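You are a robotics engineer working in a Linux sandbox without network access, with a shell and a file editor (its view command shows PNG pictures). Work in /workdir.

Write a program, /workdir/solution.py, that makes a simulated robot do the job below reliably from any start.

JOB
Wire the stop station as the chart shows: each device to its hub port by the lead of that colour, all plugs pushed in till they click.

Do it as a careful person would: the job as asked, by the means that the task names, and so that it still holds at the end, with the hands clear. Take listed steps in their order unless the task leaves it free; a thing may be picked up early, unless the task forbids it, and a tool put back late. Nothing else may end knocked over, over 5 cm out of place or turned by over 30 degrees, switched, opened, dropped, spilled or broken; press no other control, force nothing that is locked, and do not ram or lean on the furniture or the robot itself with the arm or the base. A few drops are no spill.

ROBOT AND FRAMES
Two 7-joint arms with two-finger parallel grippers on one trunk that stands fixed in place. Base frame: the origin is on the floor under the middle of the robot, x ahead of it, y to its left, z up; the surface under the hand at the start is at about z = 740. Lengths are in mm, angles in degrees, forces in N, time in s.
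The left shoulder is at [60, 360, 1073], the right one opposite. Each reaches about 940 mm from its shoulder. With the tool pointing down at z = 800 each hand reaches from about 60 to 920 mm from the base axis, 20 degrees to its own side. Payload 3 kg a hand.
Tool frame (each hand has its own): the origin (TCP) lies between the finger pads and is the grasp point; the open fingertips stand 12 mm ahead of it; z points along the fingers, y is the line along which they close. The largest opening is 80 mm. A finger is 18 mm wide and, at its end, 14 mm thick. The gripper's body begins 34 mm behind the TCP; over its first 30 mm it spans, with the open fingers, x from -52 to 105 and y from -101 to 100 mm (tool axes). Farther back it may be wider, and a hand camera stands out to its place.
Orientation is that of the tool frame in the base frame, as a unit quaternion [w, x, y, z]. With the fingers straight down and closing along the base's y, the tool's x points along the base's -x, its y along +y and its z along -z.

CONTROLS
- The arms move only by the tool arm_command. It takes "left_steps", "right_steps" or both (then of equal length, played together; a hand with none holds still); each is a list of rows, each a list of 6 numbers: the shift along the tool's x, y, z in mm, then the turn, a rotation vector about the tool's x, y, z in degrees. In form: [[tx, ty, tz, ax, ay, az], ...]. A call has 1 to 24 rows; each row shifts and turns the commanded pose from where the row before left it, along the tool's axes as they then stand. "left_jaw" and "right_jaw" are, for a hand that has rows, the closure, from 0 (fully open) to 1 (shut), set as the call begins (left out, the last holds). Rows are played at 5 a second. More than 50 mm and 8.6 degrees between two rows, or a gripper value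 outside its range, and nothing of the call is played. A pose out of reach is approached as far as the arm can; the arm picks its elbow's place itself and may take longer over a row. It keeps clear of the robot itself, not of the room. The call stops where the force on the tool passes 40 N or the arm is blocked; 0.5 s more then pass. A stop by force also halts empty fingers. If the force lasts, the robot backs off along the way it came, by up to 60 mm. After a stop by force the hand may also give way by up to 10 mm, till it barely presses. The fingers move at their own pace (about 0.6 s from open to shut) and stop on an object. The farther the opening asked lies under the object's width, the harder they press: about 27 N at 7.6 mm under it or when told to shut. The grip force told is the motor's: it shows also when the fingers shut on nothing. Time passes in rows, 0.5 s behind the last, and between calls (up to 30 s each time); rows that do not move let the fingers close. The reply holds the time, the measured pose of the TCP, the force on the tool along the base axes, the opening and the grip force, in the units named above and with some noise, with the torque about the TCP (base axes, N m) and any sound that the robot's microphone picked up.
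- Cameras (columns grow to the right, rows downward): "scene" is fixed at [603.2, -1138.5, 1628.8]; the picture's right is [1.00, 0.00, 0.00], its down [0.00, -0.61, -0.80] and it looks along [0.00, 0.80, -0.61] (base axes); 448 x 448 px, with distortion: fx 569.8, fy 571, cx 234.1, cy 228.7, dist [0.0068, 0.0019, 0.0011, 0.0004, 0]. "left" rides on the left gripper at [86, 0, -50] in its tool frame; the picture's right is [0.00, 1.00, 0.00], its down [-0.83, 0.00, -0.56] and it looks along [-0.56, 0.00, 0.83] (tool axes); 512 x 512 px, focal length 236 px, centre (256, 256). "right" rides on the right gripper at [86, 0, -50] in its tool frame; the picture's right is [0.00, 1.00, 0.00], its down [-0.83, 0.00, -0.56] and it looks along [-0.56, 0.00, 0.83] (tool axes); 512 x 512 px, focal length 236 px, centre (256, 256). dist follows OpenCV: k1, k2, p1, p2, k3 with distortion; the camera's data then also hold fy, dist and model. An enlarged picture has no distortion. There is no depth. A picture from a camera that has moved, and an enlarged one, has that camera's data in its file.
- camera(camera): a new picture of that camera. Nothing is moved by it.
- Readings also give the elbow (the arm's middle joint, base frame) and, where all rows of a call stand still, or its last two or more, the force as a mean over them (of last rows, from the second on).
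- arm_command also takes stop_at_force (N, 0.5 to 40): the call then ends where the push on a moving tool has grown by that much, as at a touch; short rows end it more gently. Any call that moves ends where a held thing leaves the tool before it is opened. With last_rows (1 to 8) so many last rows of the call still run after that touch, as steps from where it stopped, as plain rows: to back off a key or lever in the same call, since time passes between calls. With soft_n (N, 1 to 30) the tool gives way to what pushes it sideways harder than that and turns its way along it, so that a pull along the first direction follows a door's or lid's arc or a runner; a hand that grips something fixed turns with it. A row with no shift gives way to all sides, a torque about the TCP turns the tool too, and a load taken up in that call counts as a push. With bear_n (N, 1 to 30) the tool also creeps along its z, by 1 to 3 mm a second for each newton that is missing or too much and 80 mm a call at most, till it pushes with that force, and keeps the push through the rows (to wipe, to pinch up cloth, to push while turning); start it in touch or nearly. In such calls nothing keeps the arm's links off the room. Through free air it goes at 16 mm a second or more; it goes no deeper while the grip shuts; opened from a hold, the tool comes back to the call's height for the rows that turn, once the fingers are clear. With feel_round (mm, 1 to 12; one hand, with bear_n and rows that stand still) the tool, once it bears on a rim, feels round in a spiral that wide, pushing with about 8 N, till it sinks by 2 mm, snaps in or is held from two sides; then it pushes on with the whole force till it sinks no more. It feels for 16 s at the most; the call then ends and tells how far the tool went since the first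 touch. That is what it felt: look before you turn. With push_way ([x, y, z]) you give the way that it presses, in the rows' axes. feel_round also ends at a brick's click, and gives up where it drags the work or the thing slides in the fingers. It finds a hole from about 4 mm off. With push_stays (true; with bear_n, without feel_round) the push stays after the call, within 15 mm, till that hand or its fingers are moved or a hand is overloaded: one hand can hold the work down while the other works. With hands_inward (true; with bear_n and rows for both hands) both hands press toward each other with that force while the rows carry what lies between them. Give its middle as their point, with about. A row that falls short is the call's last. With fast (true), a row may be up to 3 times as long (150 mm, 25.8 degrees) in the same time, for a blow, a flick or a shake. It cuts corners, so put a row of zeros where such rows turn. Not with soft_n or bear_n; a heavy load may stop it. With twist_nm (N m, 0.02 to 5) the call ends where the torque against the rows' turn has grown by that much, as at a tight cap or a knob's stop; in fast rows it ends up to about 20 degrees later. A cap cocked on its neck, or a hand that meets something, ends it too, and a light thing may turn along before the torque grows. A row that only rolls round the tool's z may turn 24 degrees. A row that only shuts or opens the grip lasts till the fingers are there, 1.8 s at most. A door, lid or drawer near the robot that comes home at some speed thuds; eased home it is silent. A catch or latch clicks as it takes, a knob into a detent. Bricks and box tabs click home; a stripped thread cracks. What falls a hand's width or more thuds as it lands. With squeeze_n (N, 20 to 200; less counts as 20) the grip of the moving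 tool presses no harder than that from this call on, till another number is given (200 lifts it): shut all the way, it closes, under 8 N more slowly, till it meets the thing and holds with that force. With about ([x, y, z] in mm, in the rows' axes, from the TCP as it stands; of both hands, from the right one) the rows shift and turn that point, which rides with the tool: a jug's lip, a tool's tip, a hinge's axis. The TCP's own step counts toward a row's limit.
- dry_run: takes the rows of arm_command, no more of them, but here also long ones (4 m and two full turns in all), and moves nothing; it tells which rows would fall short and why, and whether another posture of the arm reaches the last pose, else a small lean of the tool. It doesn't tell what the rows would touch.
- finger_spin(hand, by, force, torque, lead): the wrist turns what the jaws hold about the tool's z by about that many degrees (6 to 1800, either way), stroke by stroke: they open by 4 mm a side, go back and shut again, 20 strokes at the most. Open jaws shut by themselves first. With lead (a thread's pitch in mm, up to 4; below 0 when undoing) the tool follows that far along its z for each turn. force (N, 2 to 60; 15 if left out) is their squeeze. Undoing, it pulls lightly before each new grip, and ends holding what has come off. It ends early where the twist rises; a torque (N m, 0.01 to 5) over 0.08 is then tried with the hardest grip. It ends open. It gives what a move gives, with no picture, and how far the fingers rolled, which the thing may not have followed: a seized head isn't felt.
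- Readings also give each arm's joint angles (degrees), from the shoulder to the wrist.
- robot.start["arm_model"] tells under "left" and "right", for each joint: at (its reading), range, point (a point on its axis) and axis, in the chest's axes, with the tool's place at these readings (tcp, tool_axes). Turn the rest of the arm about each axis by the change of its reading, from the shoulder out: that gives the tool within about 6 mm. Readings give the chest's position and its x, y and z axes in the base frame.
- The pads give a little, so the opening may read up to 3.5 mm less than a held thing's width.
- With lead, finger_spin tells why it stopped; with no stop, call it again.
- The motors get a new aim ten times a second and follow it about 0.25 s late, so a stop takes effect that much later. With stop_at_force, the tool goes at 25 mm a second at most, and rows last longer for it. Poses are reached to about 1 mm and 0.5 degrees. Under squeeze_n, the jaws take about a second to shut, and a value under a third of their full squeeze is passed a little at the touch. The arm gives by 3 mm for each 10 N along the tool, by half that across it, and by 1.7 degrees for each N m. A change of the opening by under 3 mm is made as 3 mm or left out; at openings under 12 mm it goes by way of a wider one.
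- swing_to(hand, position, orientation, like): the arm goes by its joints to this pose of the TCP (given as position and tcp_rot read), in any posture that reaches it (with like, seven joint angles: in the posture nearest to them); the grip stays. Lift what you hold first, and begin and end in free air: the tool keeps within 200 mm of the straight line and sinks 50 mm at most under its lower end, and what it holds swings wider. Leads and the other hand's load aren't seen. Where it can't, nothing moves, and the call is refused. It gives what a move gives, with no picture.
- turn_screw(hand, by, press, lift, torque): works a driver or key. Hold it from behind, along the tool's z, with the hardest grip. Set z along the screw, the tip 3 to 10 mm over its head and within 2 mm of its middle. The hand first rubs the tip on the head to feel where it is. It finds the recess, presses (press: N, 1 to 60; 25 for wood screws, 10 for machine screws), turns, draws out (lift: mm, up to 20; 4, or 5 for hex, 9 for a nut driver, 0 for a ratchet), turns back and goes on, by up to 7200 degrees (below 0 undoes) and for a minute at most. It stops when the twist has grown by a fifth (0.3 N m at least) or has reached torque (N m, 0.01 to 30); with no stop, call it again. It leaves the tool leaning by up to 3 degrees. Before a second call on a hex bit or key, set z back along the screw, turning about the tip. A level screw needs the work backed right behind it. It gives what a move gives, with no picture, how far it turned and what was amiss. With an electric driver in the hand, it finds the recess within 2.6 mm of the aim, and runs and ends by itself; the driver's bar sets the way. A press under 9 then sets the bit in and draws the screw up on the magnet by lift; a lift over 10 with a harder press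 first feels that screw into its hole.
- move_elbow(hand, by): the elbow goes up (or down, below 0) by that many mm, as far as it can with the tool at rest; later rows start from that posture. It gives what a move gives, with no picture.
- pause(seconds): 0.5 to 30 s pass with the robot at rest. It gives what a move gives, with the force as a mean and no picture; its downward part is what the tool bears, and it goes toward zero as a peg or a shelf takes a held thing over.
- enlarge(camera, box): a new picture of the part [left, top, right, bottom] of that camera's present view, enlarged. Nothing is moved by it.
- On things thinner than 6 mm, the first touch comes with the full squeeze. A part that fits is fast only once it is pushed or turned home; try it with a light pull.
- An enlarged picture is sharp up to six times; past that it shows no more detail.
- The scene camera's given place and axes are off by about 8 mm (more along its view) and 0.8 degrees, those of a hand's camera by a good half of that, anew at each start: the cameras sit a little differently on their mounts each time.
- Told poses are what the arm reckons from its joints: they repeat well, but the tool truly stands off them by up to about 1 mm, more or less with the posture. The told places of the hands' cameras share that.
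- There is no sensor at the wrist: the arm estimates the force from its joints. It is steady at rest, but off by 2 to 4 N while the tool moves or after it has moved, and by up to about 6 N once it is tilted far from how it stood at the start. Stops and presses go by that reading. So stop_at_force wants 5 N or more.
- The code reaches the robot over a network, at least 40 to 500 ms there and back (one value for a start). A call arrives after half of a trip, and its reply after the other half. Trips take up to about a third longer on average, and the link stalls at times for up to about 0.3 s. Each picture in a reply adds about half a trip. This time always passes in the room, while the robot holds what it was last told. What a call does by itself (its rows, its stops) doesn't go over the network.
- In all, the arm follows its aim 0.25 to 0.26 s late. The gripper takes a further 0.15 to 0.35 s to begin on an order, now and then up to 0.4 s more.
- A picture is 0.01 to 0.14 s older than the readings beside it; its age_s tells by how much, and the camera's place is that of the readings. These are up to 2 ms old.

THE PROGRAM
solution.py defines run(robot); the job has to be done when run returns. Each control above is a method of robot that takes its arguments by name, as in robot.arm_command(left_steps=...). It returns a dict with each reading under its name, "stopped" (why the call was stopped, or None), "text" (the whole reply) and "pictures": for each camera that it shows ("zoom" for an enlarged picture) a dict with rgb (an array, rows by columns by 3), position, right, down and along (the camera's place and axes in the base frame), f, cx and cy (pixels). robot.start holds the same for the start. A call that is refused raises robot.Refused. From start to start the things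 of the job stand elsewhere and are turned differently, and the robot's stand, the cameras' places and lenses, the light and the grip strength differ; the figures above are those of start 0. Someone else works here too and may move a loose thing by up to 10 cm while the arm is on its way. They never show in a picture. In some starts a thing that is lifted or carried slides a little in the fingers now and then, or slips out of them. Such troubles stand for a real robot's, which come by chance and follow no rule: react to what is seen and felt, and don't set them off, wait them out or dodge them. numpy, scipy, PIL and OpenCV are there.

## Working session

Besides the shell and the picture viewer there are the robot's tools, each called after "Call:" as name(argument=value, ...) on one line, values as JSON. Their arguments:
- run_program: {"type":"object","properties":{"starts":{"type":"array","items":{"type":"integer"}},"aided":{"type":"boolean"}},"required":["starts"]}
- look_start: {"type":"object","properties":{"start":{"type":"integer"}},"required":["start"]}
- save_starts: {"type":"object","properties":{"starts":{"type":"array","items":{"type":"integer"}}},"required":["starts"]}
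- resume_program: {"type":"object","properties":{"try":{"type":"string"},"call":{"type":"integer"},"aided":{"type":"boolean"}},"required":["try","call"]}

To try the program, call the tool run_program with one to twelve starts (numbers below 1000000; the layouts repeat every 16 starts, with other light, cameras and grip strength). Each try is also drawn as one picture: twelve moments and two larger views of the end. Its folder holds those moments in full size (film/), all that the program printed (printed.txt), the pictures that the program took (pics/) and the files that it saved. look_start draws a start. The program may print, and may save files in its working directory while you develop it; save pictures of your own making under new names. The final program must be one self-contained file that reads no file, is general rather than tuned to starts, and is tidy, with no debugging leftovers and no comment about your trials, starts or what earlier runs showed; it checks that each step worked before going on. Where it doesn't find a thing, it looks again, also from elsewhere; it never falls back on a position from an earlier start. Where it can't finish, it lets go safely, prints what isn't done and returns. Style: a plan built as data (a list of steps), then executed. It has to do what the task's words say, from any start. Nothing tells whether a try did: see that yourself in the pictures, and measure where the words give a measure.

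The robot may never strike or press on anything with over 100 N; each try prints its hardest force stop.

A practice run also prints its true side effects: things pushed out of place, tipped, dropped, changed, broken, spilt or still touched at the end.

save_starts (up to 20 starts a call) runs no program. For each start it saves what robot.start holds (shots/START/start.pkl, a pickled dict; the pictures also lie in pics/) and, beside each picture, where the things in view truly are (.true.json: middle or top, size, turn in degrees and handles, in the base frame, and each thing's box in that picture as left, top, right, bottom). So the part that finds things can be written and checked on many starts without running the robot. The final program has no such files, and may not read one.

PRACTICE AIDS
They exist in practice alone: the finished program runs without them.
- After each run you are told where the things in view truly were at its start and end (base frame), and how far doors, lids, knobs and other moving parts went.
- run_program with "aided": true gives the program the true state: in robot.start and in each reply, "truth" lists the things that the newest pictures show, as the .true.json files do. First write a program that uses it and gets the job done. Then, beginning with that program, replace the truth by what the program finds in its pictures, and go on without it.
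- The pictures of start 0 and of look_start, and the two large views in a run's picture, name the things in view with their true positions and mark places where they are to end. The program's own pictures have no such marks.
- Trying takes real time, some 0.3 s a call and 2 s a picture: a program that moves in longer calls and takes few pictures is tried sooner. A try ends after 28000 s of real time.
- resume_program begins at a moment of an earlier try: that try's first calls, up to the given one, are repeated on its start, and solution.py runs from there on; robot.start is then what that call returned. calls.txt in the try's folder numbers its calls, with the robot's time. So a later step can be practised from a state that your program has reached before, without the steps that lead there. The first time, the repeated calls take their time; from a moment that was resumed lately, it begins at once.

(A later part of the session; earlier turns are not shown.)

View /workdir/v/s.png

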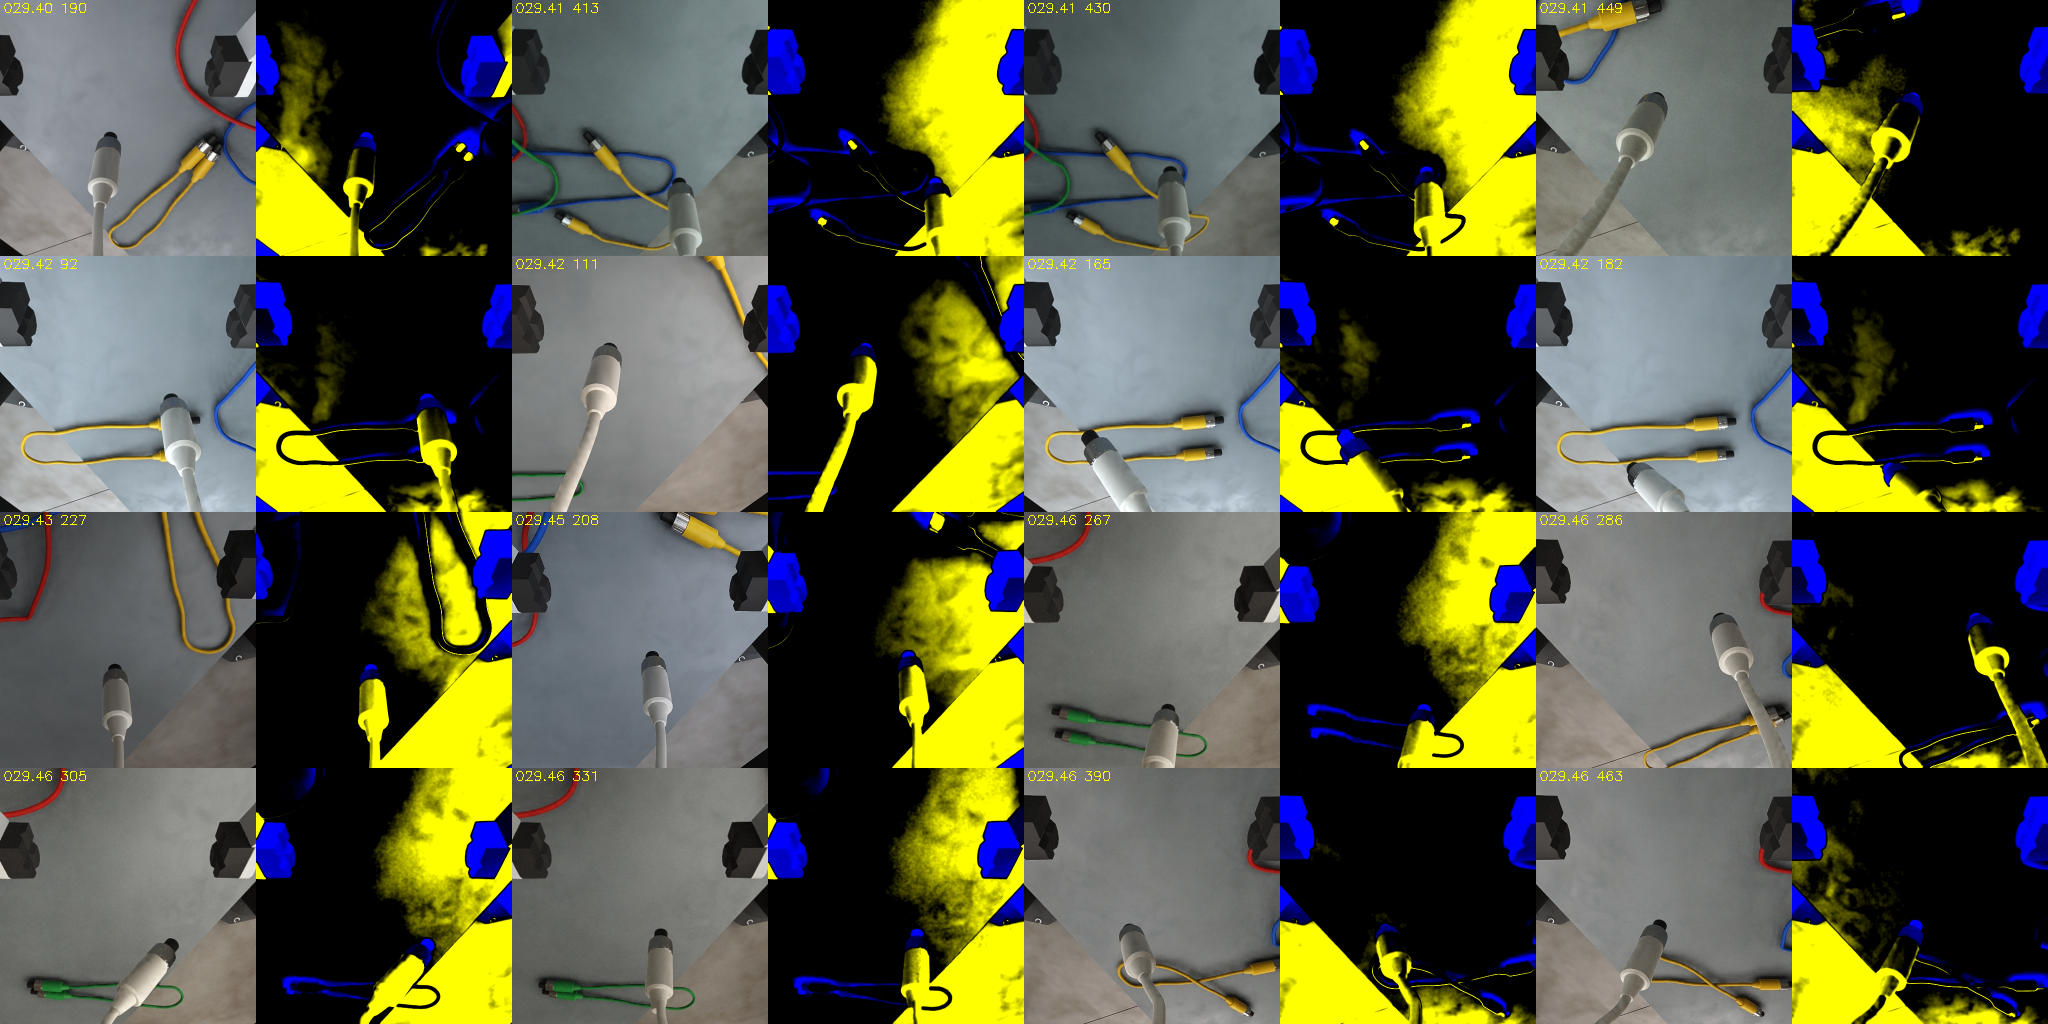

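```bash
cd /workdir && wc -l src/*.py && cat src/p0_head.py src/p4_station.py
```

```text
   88 src/dev.py
  166 src/p0_head.py
  120 src/p1_rail.py
  115 src/p2_chart.py
  175 src/p3_leads.py
  248 src/p4_station.py
  118 src/p5_arms.py
  376 src/p6_job.py
 1406 total
"""Wires the stop station as its chart shows.

The hand cameras find the sockets by their labels and read the chart. One hand
lifts a lead by one of its plugs, the other takes the plug that then hangs
below it, and both are pushed in till they click.
"""
from collections import Counter
from contextlib import suppress
from dataclasses import dataclass, field
from functools import cache
from itertools import product

import cv2
import numpy as np
from scipy import ndimage, optimize
from scipy.linalg import block_diag
from scipy.spatial import cKDTree
from scipy.spatial.transform import Rotation

HANDS = ("left", "right")
SIDE = {"left": 1, "right": -1}
OTHER = {"left": "right", "right": "left"}
COLOURS = ("red", "green", "blue", "yellow", "white")

# The bench and the parts, in mm.
TABLE = 740.0
SOCKET_HEIGHT = 45.0
SOCKET_OFFSETS = np.array([240.0, 165, 80, 40, 0, -40, -80, -165, -240, -315])
IS_PORT = np.abs(SOCKET_OFFSETS) < 100
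LABEL_RISE = np.where(IS_PORT, 27.0, 28.2)      # from a socket up to the middle of its label
LABEL_SIZES = np.where(IS_PORT[:, None], [18.0, 20.0], [46.0, 25.0])
HOUSING_RISE = np.where(IS_PORT, 43.0, 59.0)    # from a socket up to where a hand's brow clears its housing
PLUG_RADIUS = 7.5
PLUG_HALF = 30.0
BODY_FRONT, NUT_FRONT = 10.0, 19.0              # along a plug, from its middle
PLUG_PROFILE = ([-30.1, -30, -19.1, -19, 19, 19.1, 29.5, 29.6], [2.5, 3.5, 4.5, 7.5, 7.5, 5, 5, 0])
# A plug's edges: from and to along it, radius, from and to in degrees round it from the side that faces
# the camera, and how far the way across the edge leans toward the nose.
HELD_EDGES = ((-29.7, -29.7, 2.5, 0, 75, 0), (-18.5, -18.5, 7.5, 0, 135, 0),
              (10, 10, 7.2, 0, 50, 0), (19, 19, 7.4, 0, 50, 0))
BODY_EDGES = ((-17, 8, 7.45, 88, 88, 0), (-18.5, -18.5, 7.5, 95, 135, -0.5), (10, 10, 7.2, 0, 70, 1))
HANGING_EDGES = BODY_EDGES + ((12, 18, 7.4, 88, 88, 0), (19, 19, 7.4, 0, 70, 1), (29.5, 29.5, 5, 0, 80, 1))
CORD_RADIUS = 2.5
CORD_LENGTH = 375.0
CORD_STEP = 5.0

# A lead's colour as a multiple of the table's, and how well a plug must match its pattern.
TINTS = {"red": (1.57, 0.25, 0.20), "green": (0.33, 1.23, 0.52),
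         "blue": (0.25, 0.67, 1.44), "yellow": (1.95, 1.47, 0.19)}
PLUG_MATCH = 0.62

# Cells of a chart's row: left and right in lengths of its bar, top and bottom in rows.
NAME_BOX, DIGIT_BOX = (-0.83, 0.01, -0.6, 0.14), (1.04, 1.28, -0.7, 0.26)

# The hands.
FINGER_LINE = 0.29              # tangent of the angle from a hand camera's axis to the fingertips
CORD_GRIP = TABLE + 13.4        # height of the TCP with the fingertips just off the table
PITCH = 20.0                    # a hand leans back by this much to hold a level plug
PLUG_IN_HAND = np.array([9.0, 0.0, -8.0])       # the plug's middle from the TCP: ahead, left, up
PADS = np.array([[0, 45.1, 2.4], [0, -45.1, 2.4]])      # the middles of the open pads, as the camera sees them
PLUG_BOX = [186, 275, 326, 415]                 # the part of a hand's picture that shows its plug
BROW = np.array([-35.0, 0.0, -45.0])            # the point of a hand that comes nearest to a housing
HANDS_APART = 245.0             # the least distance of two upright hands side by side
STRETCH = (330.0, 797.0)        # least and most from the shoulder to the wrist
ELBOW_OUT = [-76, 47, 104, 129, -48, 73, 52]    # a posture that keeps the wrists bent and apart
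WRIST = 207.0                   # from the TCP back to the wrist
WIDE_OPEN, PLUG_OPENING, CORD_OPENING, SHUT = 80.0, 29.0, 20.0, 0.0
HAND_BALLS = np.array([[0, y, z, 24] for y in (-80, -40, 0, 40, 80) for z in (-55, -85)]
                      + [[0, 0, z, 55] for z in (-135, -180, -225)] + [[95, 0, -62, 22], [-30, 0, -62, 22]]
                      + [[0, y, -18, 15] for y in (-25, 0, 25)], float)

# A lead that hangs from a hand.
PLUG_HANG = np.array([76.0, 0.0, 366.0])        # from the hanging plug's middle to that of a level, held one
CORD_HANG = np.array([46.0, 0.0, 376.0])        # the same to a hand that pinches the cord at its very end
LONGEST_TAIL = 140.0            # a cord is pinched no farther than this from a plug
CATCH_HEIGHT = TABLE + 135.0
CATCH_WAY = 120.0               # the fingers that take the hanging plug point inward by this much
CATCH_SLANTS = (-22.0, 30.0)
HANGING_BOX = [131, 170, 381, 420]
DABS = (5, 5, -4, -4) * 6       # rows up and down; each touch of the table takes away some of the swing
DOWN = np.array([0.0, 0.0, -1.0])

PUSHES = ((24, 5), (28, 8), (30, 11))           # for each go at a socket: the force, and the width of the search

# Views of the rail: back from it, each hand's distance from its middle, height, yaw, pitch, roll.
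OVERVIEWS = ((240, 20, 300), (200, -40, 280), (220, 70, 250))     # back from the rail, aside, height
SURVEY_POSES = ((185, 150, 170, -5, 30, 0), (100, 190, 160, -30, 0, 0),
                (60, 150, 105, 0, 15, 0), (110, 190, 125, 10, 25, 15))


class Trouble(Exception):
    """A step did not work out."""


def heading(yaw):
    return np.array([np.cos(np.radians(yaw)), np.sin(np.radians(yaw))])


def bearing(vector):
    return np.degrees(np.arctan2(vector[..., 1], vector[..., 0]))


def wrap(angle, period=360.0):
    return (angle + period / 2) % period - period / 2


def turned(vectors, angle):
    return vectors @ np.array([heading(angle), heading(angle + 90)])


def at_height(xy, z):
    xy = np.asarray(xy, float)
    return np.concatenate([xy, np.full(xy.shape[:-1] + (1,), float(z))], -1)


def correlation(samples, pattern):
    samples = samples - samples.mean(-1, keepdims=True)
    pattern = pattern - pattern.mean()
    return samples @ pattern / (np.linalg.norm(samples, axis=-1) * np.linalg.norm(pattern) + 1e-6)


def point_tree(points):
    """For distances to these points on the table, of which there may be none."""
    return cKDTree(np.vstack([np.reshape(points, (-1, 2)), [[-1000, 0]]]))


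# ---------------------------------------------------------------- pictures

class View:
    """A picture with its camera; `mount` corrects the camera's told pose."""

    def __init__(self, picture, hand, mount):
        self.rgb = np.asarray(picture["rgb"], np.float32)
        self.hand = hand
        self.focal = float(picture["f"])
        self.centre = np.array([picture["cx"], picture["cy"]], float) - 0.5
        self.told_place = np.array(picture["position"], float)
        self.told_axes = np.array([picture[k] for k in ("right", "down", "along")], float)
        self.correct(mount)

    def correct(self, mount):
        self.place = self.told_place + mount[:3] @ self.told_axes
        self.axes = Rotation.from_rotvec(mount[3:], degrees=True).as_matrix() @ self.told_axes

    def project(self, points):
        local = (np.asarray(points, float) - self.place) @ self.axes.T
        return self.centre + self.focal * local[..., :2] / np.maximum(local[..., 2:], 1e-3)

    def rays(self, pixels):
        return at_height((np.asarray(pixels, float) - self.centre) / self.focal, 1.0) @ self.axes

    def clear_of_fingers(self, points):
        local = (points - self.place) @ self.axes.T
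        return local[..., 1] < FINGER_LINE * local[..., 2]

    def sample(self, points, image=None):
        """The picture at a grid of points in space, and where it shows them."""
        pixels = self.project(points).astype(np.float32)
        shown = ((pixels > 1) & (pixels < len(self.rgb) - 2)).all(-1)
        image = self.rgb if image is None else image
        return cv2.remap(image, pixels, None, cv2.INTER_LINEAR), shown


def upright_grid(x, ys, zs):
    z, y = np.meshgrid(zs, ys, indexing="ij")
    return np.stack([np.full_like(y, x), y, z], -1)


# ---------------------------------------------------------------- poses and room

@dataclass
class Pose:
    place: np.ndarray
    axes: np.ndarray

    def moved(self, *shift):
        return Pose(self.place + np.array(shift, float), self.axes)

    def at_height(self, z):
        return Pose(at_height(self.place[:2], z), self.axes)

    def lean(self):
        """The shortest turn, as a vector in degrees, that brings fingers from straight down to these."""
        x, y, z = self.axes[:, 2]
        return np.array([y, -x, 0]) * np.degrees(np.arccos(np.clip(-z, -1, 1))) / max(np.hypot(x, y), 1e-9)

    def yaw(self):
        return bearing(Rotation.from_rotvec(-self.lean(), degrees=True).apply(-self.axes[:, 0]))

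    def of(self, points):
        return self.place + points @ self.axes.T


def hand_pose(place, yaw=0.0, pitch=0.0, roll=0.0):
    """Fingers down and camera behind, then turned, rolled and leant back."""
    turn = Rotation.from_euler("ZXY", [yaw, roll, -pitch], degrees=True).as_matrix()
    return Pose(np.array(place, float), turn * [-1, 1, -1])


def hold_of(place, tilt=0.0, yaw=0.0):
    """A plug's pose in the tool's frame, from where it sits ahead, left and up, and how its nose is raised."""
    level = hand_pose(place, 0, PITCH).axes.T
    return Pose(level @ place, level @ Rotation.from_euler("ZY", [yaw, -tilt], degrees=True).as_matrix())


USUAL_HOLD = hold_of(PLUG_IN_HAND)


def plug_pose(xy, z, yaw=0.0, roll=0.0, hold=USUAL_HOLD):
    """The pose of a hand whose plug lies level and has its middle there."""
    axes = Rotation.from_euler("ZX", [yaw, roll], degrees=True).as_matrix() @ hold.axes.T
    return Pose(at_height(xy, z) - axes @ hold.place, axes)


def catch_pose(hand, place, nose=DOWN, back=0.0):
    """The pose of a hand that takes a plug which hangs there; the fingers themselves right a sideways slant."""
    way = heading(-SIDE[hand] * CATCH_WAY)
    slant = np.clip(np.degrees(np.arctan2(nose[:2] @ way, -nose[2])), *CATCH_SLANTS)
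    axes = Rotation.from_euler("ZY", [bearing(-way), 90 + slant], degrees=True).as_matrix() @ USUAL_HOLD.axes.T
    return Pose(place - axes @ USUAL_HOLD.place - at_height(back * way, 0), axes)


class PlugFit:
    """Matches a plug's edges to a picture. A fit is its middle, its tilt and its yaw in a given frame."""

    def __init__(self, view, frame):
        self.view, self.frame, self.image = view, frame, cv2.GaussianBlur(np.sqrt(view.rgb), (0, 0), 1.3)

    def in_space(self, fits):
        noses = Rotation.from_euler("ZY", fits[..., [4, 3]] * [1, -1], degrees=True).apply([1, 0, 0])
        return self.frame.of(fits[..., :3]), noses @ self.frame.axes.T

    def steps(self, fits, edges, image, width):
        """For each fit, by how much an image differs from just inside to just outside these edges."""
        along, radius, angle, lean = edge_points(edges).T[..., None]
        middles, noses = (part[:, None] for part in self.in_space(np.atleast_2d(fits)))
        aside = np.cross(noses, self.view.place - middles)
        aside /= np.linalg.norm(aside, axis=-1, keepdims=True)
        outward = np.cos(angle) * np.cross(aside, noses) + np.sin(angle) * aside
        edge, across = middles + along * noses + radius * outward, width * (outward + lean * noses)
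        return self.view.sample(edge - across, image)[0] - self.view.sample(edge + across, image)[0]

    def match(self, fits, edges, width):
        contrast = np.linalg.norm(self.steps(fits, edges, self.image, width), axis=-1)
        return (contrast / (contrast + 1)).mean(1)

    def search(self, score, around, spans, size):
        """The best fit within these spans: along the line of sight, aside, across, and in both angles."""
        sight = around[:3] - (self.view.place - self.frame.place) @ self.frame.axes
        sight /= np.linalg.norm(sight)
        aside = np.cross(sight, [1, 0, 0]) / np.hypot(*sight[1:])
        basis = np.array(spans)[:, None] * block_diag([sight, aside, np.cross(aside, sight)], np.eye(2))
        best = optimize.differential_evolution(
            lambda shares: -score(around + shares.T @ basis), 5 * [(-1, 1)], popsize=size, maxiter=45, tol=0.002,
            mutation=(0.4, 0.8), recombination=0.9, seed=0, polish=False, vectorized=True, updating="deferred")
        return around + best.x @ basis


@cache
def edge_points(edges):
    points = []
    for first, last, radius, start, end, lean in edges:
        count = round(np.hypot(last - first, np.radians(end - start) * radius) / 1.5) + 1
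        points += [(along, radius, side * angle, lean) for side in (1, -1) for along, angle
                   in zip(np.linspace(first, last, count), np.radians(np.linspace(start, end, count)))]
    return np.array(points)


def find_hold(view, pose):
    """How the plug sits in the hand, from its edges in an enlarged picture; None where it is not found."""
    fitter = PlugFit(view, Pose(pose.place, pose.axes @ hand_pose([0, 0, 0], 0, PITCH).axes.T))
    shifts = np.array(list(product(range(-12, 13, 3), (-1, -0.5, 0, 0.5, 1), np.arange(-10, 10, 0.5), [0], [0])))
    tries = [shifts + [*PLUG_IN_HAND, tilt, 0] for tilt in range(-16, 31, 2)]
    starts = np.array([fits[fitter.match(fits, HELD_EDGES, 0.4).argmax()] for fits in tries])
    fits = np.array([fitter.search(lambda fits: fitter.match(fits, HELD_EDGES, 0.2), start, (4, 1, 1, 3, 3), 6)
                     for start in starts[np.argsort(fitter.match(starts, HELD_EDGES, 0.4))[-5:]]])
    matches = fitter.match(fits, HELD_EDGES, 0.2)
    fit = fits[matches.argmax()]
    NOTE("", "HOLD", fit, 100 * matches.max())
    return hold_of(fit[:3], *fit[3:]) if matches.max() > 0.58 else None


def find_hanging(view, colour, edge, near, nose, spread):
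    """The middle and the nose's way of the plug that hangs about there."""
    rays = view.rays(np.moveaxis(np.indices(view.rgb.shape[:2])[::-1], 0, -1))
    on_table = view.place[0] + rays[..., 0] * (TABLE - view.place[2]) / rays[..., 2] > edge + 3
    ratio = cv2.GaussianBlur((view.rgb + 2) / (np.median(view.rgb[on_table], axis=0) + 2), (0, 0), 1.5)
    share = np.clip(colour_shares(ratio)[colour] / 0.25, 0, 1) * (on_table | (colour != "white"))
    share = cv2.GaussianBlur(share.astype(np.float32), (0, 0), 3)
    fitter = PlugFit(view, Pose(near, Rotation.align_vectors([nose], [[1, 0, 0]])[0].as_matrix()))

    def score(fits, width):
        return fitter.steps(fits, BODY_EDGES, share, 4 * width).mean(1) + 2 * fitter.match(fits, HANGING_EDGES, width)

    fit = fitter.search(lambda fits: score(fits, 0.8), np.zeros(5), [spread] * 3 + [min(spread, 40)] * 2, 50)
    fit = fitter.search(lambda fits: score(fits, 0.3), fit, (10, 2, 4, 8, 8), 25)
    match = fitter.match(fit, HANGING_EDGES, 0.3)[0]
    NOTE("", "FIT", fitter.in_space(fit), match, score(fit, 0.3)[0] - 2 * match)
    if match < 0.58:
        raise Trouble(f"the hanging {colour} plug is not seen")
    return fitter.in_space(fit)


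@dataclass
class Station:
    sockets: np.ndarray
    edge: float                                     # x of the table's front edge
    wired: list = field(default_factory=list)

    @property
    def face(self):
        return self.sockets[:, 0].mean()

    @property
    def middle(self):
        return self.sockets[[0, -1], 1].mean()

    def beside(self, y, margin):
        return (y < self.sockets[0, 1] + margin) & (y > self.sockets[-1, 1] - margin)

    def hides(self, camera, cells):
        share = (self.face - camera[0]) / np.maximum(cells[..., 0] - camera[0], 1e-6)
        hit = camera + share[..., None] * (cells - camera)
        return (share < 1) & (hit[..., 2] > TABLE + 18) & self.beside(hit[..., 1], 70)

    def depth_under(self, points, wires=None, margin=25.0):
        """How deep points lie under the bows of plugged leads; below 0 in front of them."""
        points = np.atleast_2d(points)
        depth = np.full(len(points), -1000.0)
        for wire in self.wired if wires is None else wires:
            ends = self.sockets[[wire.device, wire.port], 1]
            half = np.ptp(ends) / 2
            aside = np.maximum(np.abs(points[:, 1] - ends.mean()) - margin, 0) / half
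            bow = 70 + (np.sqrt(max((CORD_LENGTH / 2) ** 2 - half ** 2, 900)) - 25) * (1 - aside ** 1.5)
            depth = np.maximum(depth, np.where(aside < 1, points[:, 0] - self.face + bow, -1000))
        return depth

    def room_for(self, pose):
        """How far a low hand stays from the rail, the plugs in it and the raised parts of their cords."""
        balls, radii = pose.of(HAND_BALLS[:, :3]), HAND_BALLS[:, 3]
        room = np.where(self.beside(balls[:, 1], 100), self.face - balls[:, 0] - radii, 1000).min()
        for wire, (back, sag) in product(self.wired, ((15, 0), (40, 0), (65, 5), (90, 15))):
            points = self.sockets[[wire.device, wire.port]] - [back, 0, sag]
            room = min(room, (np.linalg.norm(balls - points[:, None], axis=-1) - radii).min() - PLUG_RADIUS)
        return room


# ---------------------------------------------------------------- choosing a way

@dataclass
class Way:
    """The pose in which a hand takes a lead from the table, by a plug or by the cord behind it."""
    cost: float
    hand: str
    grip: Pose
    plug: Plug
    tail: float = 0.0           # the length of cord to that plug; below 0 where the plug lies behind the hand


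def cheapest(ways):
    return min(filter(None, ways), key=lambda way: way.cost, default=None)


def shortfall(value, enough):
    return np.maximum(0, enough - value)


class Planner:
    """Finds how a hand can get hold of one loose lead."""

    def __init__(self, arms, station, lead, own, clutter):
        self.arms, self.station, self.lead, self.own, self.others = arms, station, lead, own, point_tree(clutter)

    def finger_room(self, grip, opening):
        """How far fingers that straddle this lead stay from the rest of it and from other leads."""
        place, yaw = grip.place[:2], grip.yaw()
        feet = place + turned(np.array(list(product((-4, 4), np.linspace(-1, 1, 5) * (opening / 2 + 8)))), yaw)
        rooms = [self.others.query(feet)[0]]
        for points, band, radius in ((self.lead.points(), opening / 2 - 3, 4), (self.own, opening / 2 + 6, 0)):
            rooms.append(point_tree(points[np.abs((points - place) @ heading(yaw + 90)) > band]).query(feet)[0] - radius)
        return np.min(rooms) - 6

    def rated(self, way, opening):
        """The way with the cost of its hazards added, if the hand can get there at all."""
        station, hand, grip = self.station, way.hand, way.grip
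        reach = min(self.arms.spare_reach(hand, pose) for pose in (grip, grip.moved(0, 0, 80)))
        if reach < 3 or grip.place[0] < station.edge + 5:
            return None
        room, fingers = station.room_for(grip), self.finger_room(grip, opening)
        way.cost += (0.3 * shortfall(fingers, 8) + 0.03 * shortfall(reach, 50) + 0.1 * shortfall(room, 20)
                     + 0.02 * shortfall(-station.depth_under(grip.place[:2])[0], 0)
                     + 0.005 * abs(self.arms.wrist_turn(hand, grip)[1]))
        return way if room > 5 and fingers > 0 else None

    def by_plug(self, plug, hand):
        for twist in (0, 7, -7, 14, -14):
            grip = plug_pose(plug.place, TABLE + PLUG_RADIUS, plug.yaw + twist)
            yield self.rated(Way(0.1 * abs(twist) + 6 * shortfall(plug.score, 0.8), hand, grip, plug), PLUG_OPENING)

    def by_cord(self, plug, hand):
        for index, side in product(range(6, len(plug.cord) - 2, 2), (1, -1)):
            tail, yaw = index * CORD_STEP, bearing(side * (plug.cord[index - 2] - plug.cord[index + 2]))
            if tail <= LONGEST_TAIL:
                grip = hand_pose(at_height(plug.cord[index], CORD_GRIP), yaw)
                yield self.rated(Way(3 + 0.01 * tail, hand, grip, plug, side * tail), CORD_OPENING)

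    def ways(self):
        return [way for plug, hand in product(self.lead.plugs, HANDS)
                for way in (*self.by_plug(plug, hand), *self.by_cord(plug, hand)) if way]

    def covered_by(self, wire):
        """How much of this lead that wire would lie over, once it is in."""
        depths = self.station.depth_under(self.lead.points(), [wire])
        return np.clip(depths / 30, 0, 1).mean() if len(depths) else 0.5
```

```bash
cd /workdir && cat src/p5_arms.py
```

```text
# ---------------------------------------------------------------- the arms

class Arms:
    """Moves the hands to poses in the base frame and takes their pictures."""

    def __init__(self, robot):
        self.robot, self.state = robot, robot.start
        self.mounts = {hand: np.zeros(6) for hand in HANDS}
        self.shoulders = {hand: np.add(robot.start["chest position"], robot.start["arm_model"][hand]["point"][1])
                          for hand in HANDS}

    def pose(self, hand):
        w, x, y, z = self.state[hand + "_tcp_rot"]
        return Pose(np.array(self.state[hand + "_position"], float), Rotation.from_quat([x, y, z, w]).as_matrix())

    def width(self, hand):
        return self.state[hand + "_width"]

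    def holds(self, hand, radius):
        return max(1, 2 * radius - 3.5) < self.width(hand) < 2 * radius + 2

    def wrist_turn(self, hand, pose):
        """The way from the shoulder to a pose, and how far outward from it the hand is turned there."""
        way = bearing(pose.place - self.shoulders[hand])
        return way, wrap(SIDE[hand] * (pose.yaw() - way) + 55) - 55

    def spare_reach(self, hand, pose):
        """How far the arm stays from the ends of its reach, and its wrist from the ends of its turn."""
        stretch = np.linalg.norm(pose.place - self.shoulders[hand] - WRIST * pose.axes[:, 2])
        _, outward = self.wrist_turn(hand, pose)
        return min(STRETCH[1] - stretch, stretch - STRETCH[0], 3 * (0.115 * stretch - 4 - outward), 3 * (225 + outward))

    def within_reach(self, hand, pose):
        """The pose, shifted level toward or away from the shoulder as far as the arm's reach asks for."""
        wrist = pose.place - self.shoulders[hand] - WRIST * pose.axes[:, 2]
        least, most = np.sqrt(np.maximum(np.add(STRETCH, [25, -25]) ** 2 - wrist[2] ** 2, 0))
        level = np.linalg.norm(wrist[:2])
        return pose.moved(*wrist[:2] * (np.clip(level, least, most) / level - 1), 0)

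    def look(self, hand, box=None):
        reply = self.robot.camera(camera=hand) if box is None else self.robot.enlarge(camera=hand, box=box)
        return View(next(iter(reply["pictures"].values())), hand, self.mounts[hand])

    def call(self, control, **options):
        try:
            self.state = getattr(self.robot, control)(**options)
        except self.robot.Refused as refusal:
            raise Trouble(f"a move was refused: {refusal}") from refusal
        return self.state

    def command(self, rows, openings=None, **options):
        options.update({hand + "_steps": np.asarray(steps, float).tolist() for hand, steps in rows.items()})
        options.update({hand + "_jaw": 1 - opening / WIDE_OPEN for hand, opening in (openings or {}).items()})
        return self.call("arm_command", **options)

    def put_elbows_out(self):
        """Brings arms whose posture has drifted back to the usual one; the hands end where they are."""
        for hand in HANDS:
            if np.abs(np.subtract(self.state[hand + "_joint angles"], ELBOW_OUT)[[2, 4]]).max() > 14:
                self.call("swing_to", hand=hand, position=self.state[hand + "_position"],
                          orientation=self.state[hand + "_tcp_rot"], like=ELBOW_OUT)

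    def set_opening(self, hand, opening):
        self.command({hand: np.zeros((1, 6))}, {hand: opening})

    def rows_along(self, paths, pace):
        """Rows that ease the hands together through their lists of poses, the way round that the wrists can turn."""
        def coordinates(hand, pose):
            way, outward = self.wrist_turn(hand, pose)
            return [*pose.place, *pose.lean()[:2], way + SIDE[hand] * outward]

        knots = np.array([[coordinates(hand, pose) for pose in [self.pose(hand)] + path] for hand, path in paths.items()])
        legs = np.diff(knots, axis=1)
        lengths = np.maximum(np.linalg.norm(legs[..., :3], axis=-1) / pace, np.linalg.norm(legs[..., 3:], axis=-1) / 7.6)
        marks = np.concatenate([[0], np.cumsum(lengths.max(0) + 1e-6)])
        even = np.linspace(0, 1, int(np.ceil(1.3 * marks[-1])) + 1)
        done = marks[-1] * (even + np.sin(np.pi / 2 * even) ** 2) / 2
        rows = {}
        for hand, columns in zip(paths, knots.swapaxes(1, 2)):
            track = np.transpose([np.interp(done, marks, column) for column in columns])
            turn = (Rotation.from_rotvec(at_height(track[:, 3:5], 0), degrees=True)
                    * Rotation.from_euler("ZY", np.column_stack([track[:, 5], np.full(len(done), 180)]), degrees=True))
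            rows[hand] = np.hstack([turn[:-1].inv().apply(np.diff(track[:, :3], axis=0)),
                                    (turn[:-1].inv() * turn[1:]).as_rotvec(degrees=True)])
        return rows

    def move(self, goals, openings=None, pace=49.0, **options):
        """Takes each hand to a pose or through a list of poses, by at most `pace` mm a row."""
        paths = {hand: goal if isinstance(goal, list) else [goal] for hand, goal in goals.items()}
        rows = self.rows_along(paths, pace)
        for first in range(0, len(next(iter(rows.values()))), 24):
            stopped = self.command({h: rows[h][first:first + 24] for h in rows}, openings, **options)["stopped"]
            if stopped:
                raise Trouble(stopped)
        for hand, path in paths.items():
            if np.linalg.norm(self.pose(hand).place - path[-1].place) > 8:
                raise Trouble(f"the {hand} hand did not arrive")

    def rise(self, height):
        """Brings hands that are lower up to a height."""
        poses = {hand: self.pose(hand) for hand in HANDS}
        goals = {hand: self.within_reach(hand, pose.at_height(height)) for hand, pose in poses.items()
                 if pose.place[2] < height - 10}
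        if goals:
            self.move(goals)

    def lower(self, hand, pose):
        """Brings the hand down to a pose, the last stretch gently."""
        self.move({hand: pose.moved(0, 0, 17)}, pace=20.0)
        self.move({hand: pose}, pace=3.0, stop_at_force=15)

    def let_go(self, hand):
        """Opens the fingers a little and draws them back along their length."""
        self.set_opening(hand, max(PLUG_OPENING - 3, self.width(hand)))
        pose = self.pose(hand)
        self.move({hand: pose.moved(*(-70 * pose.axes[:, 2]))}, pace=30.0)
```

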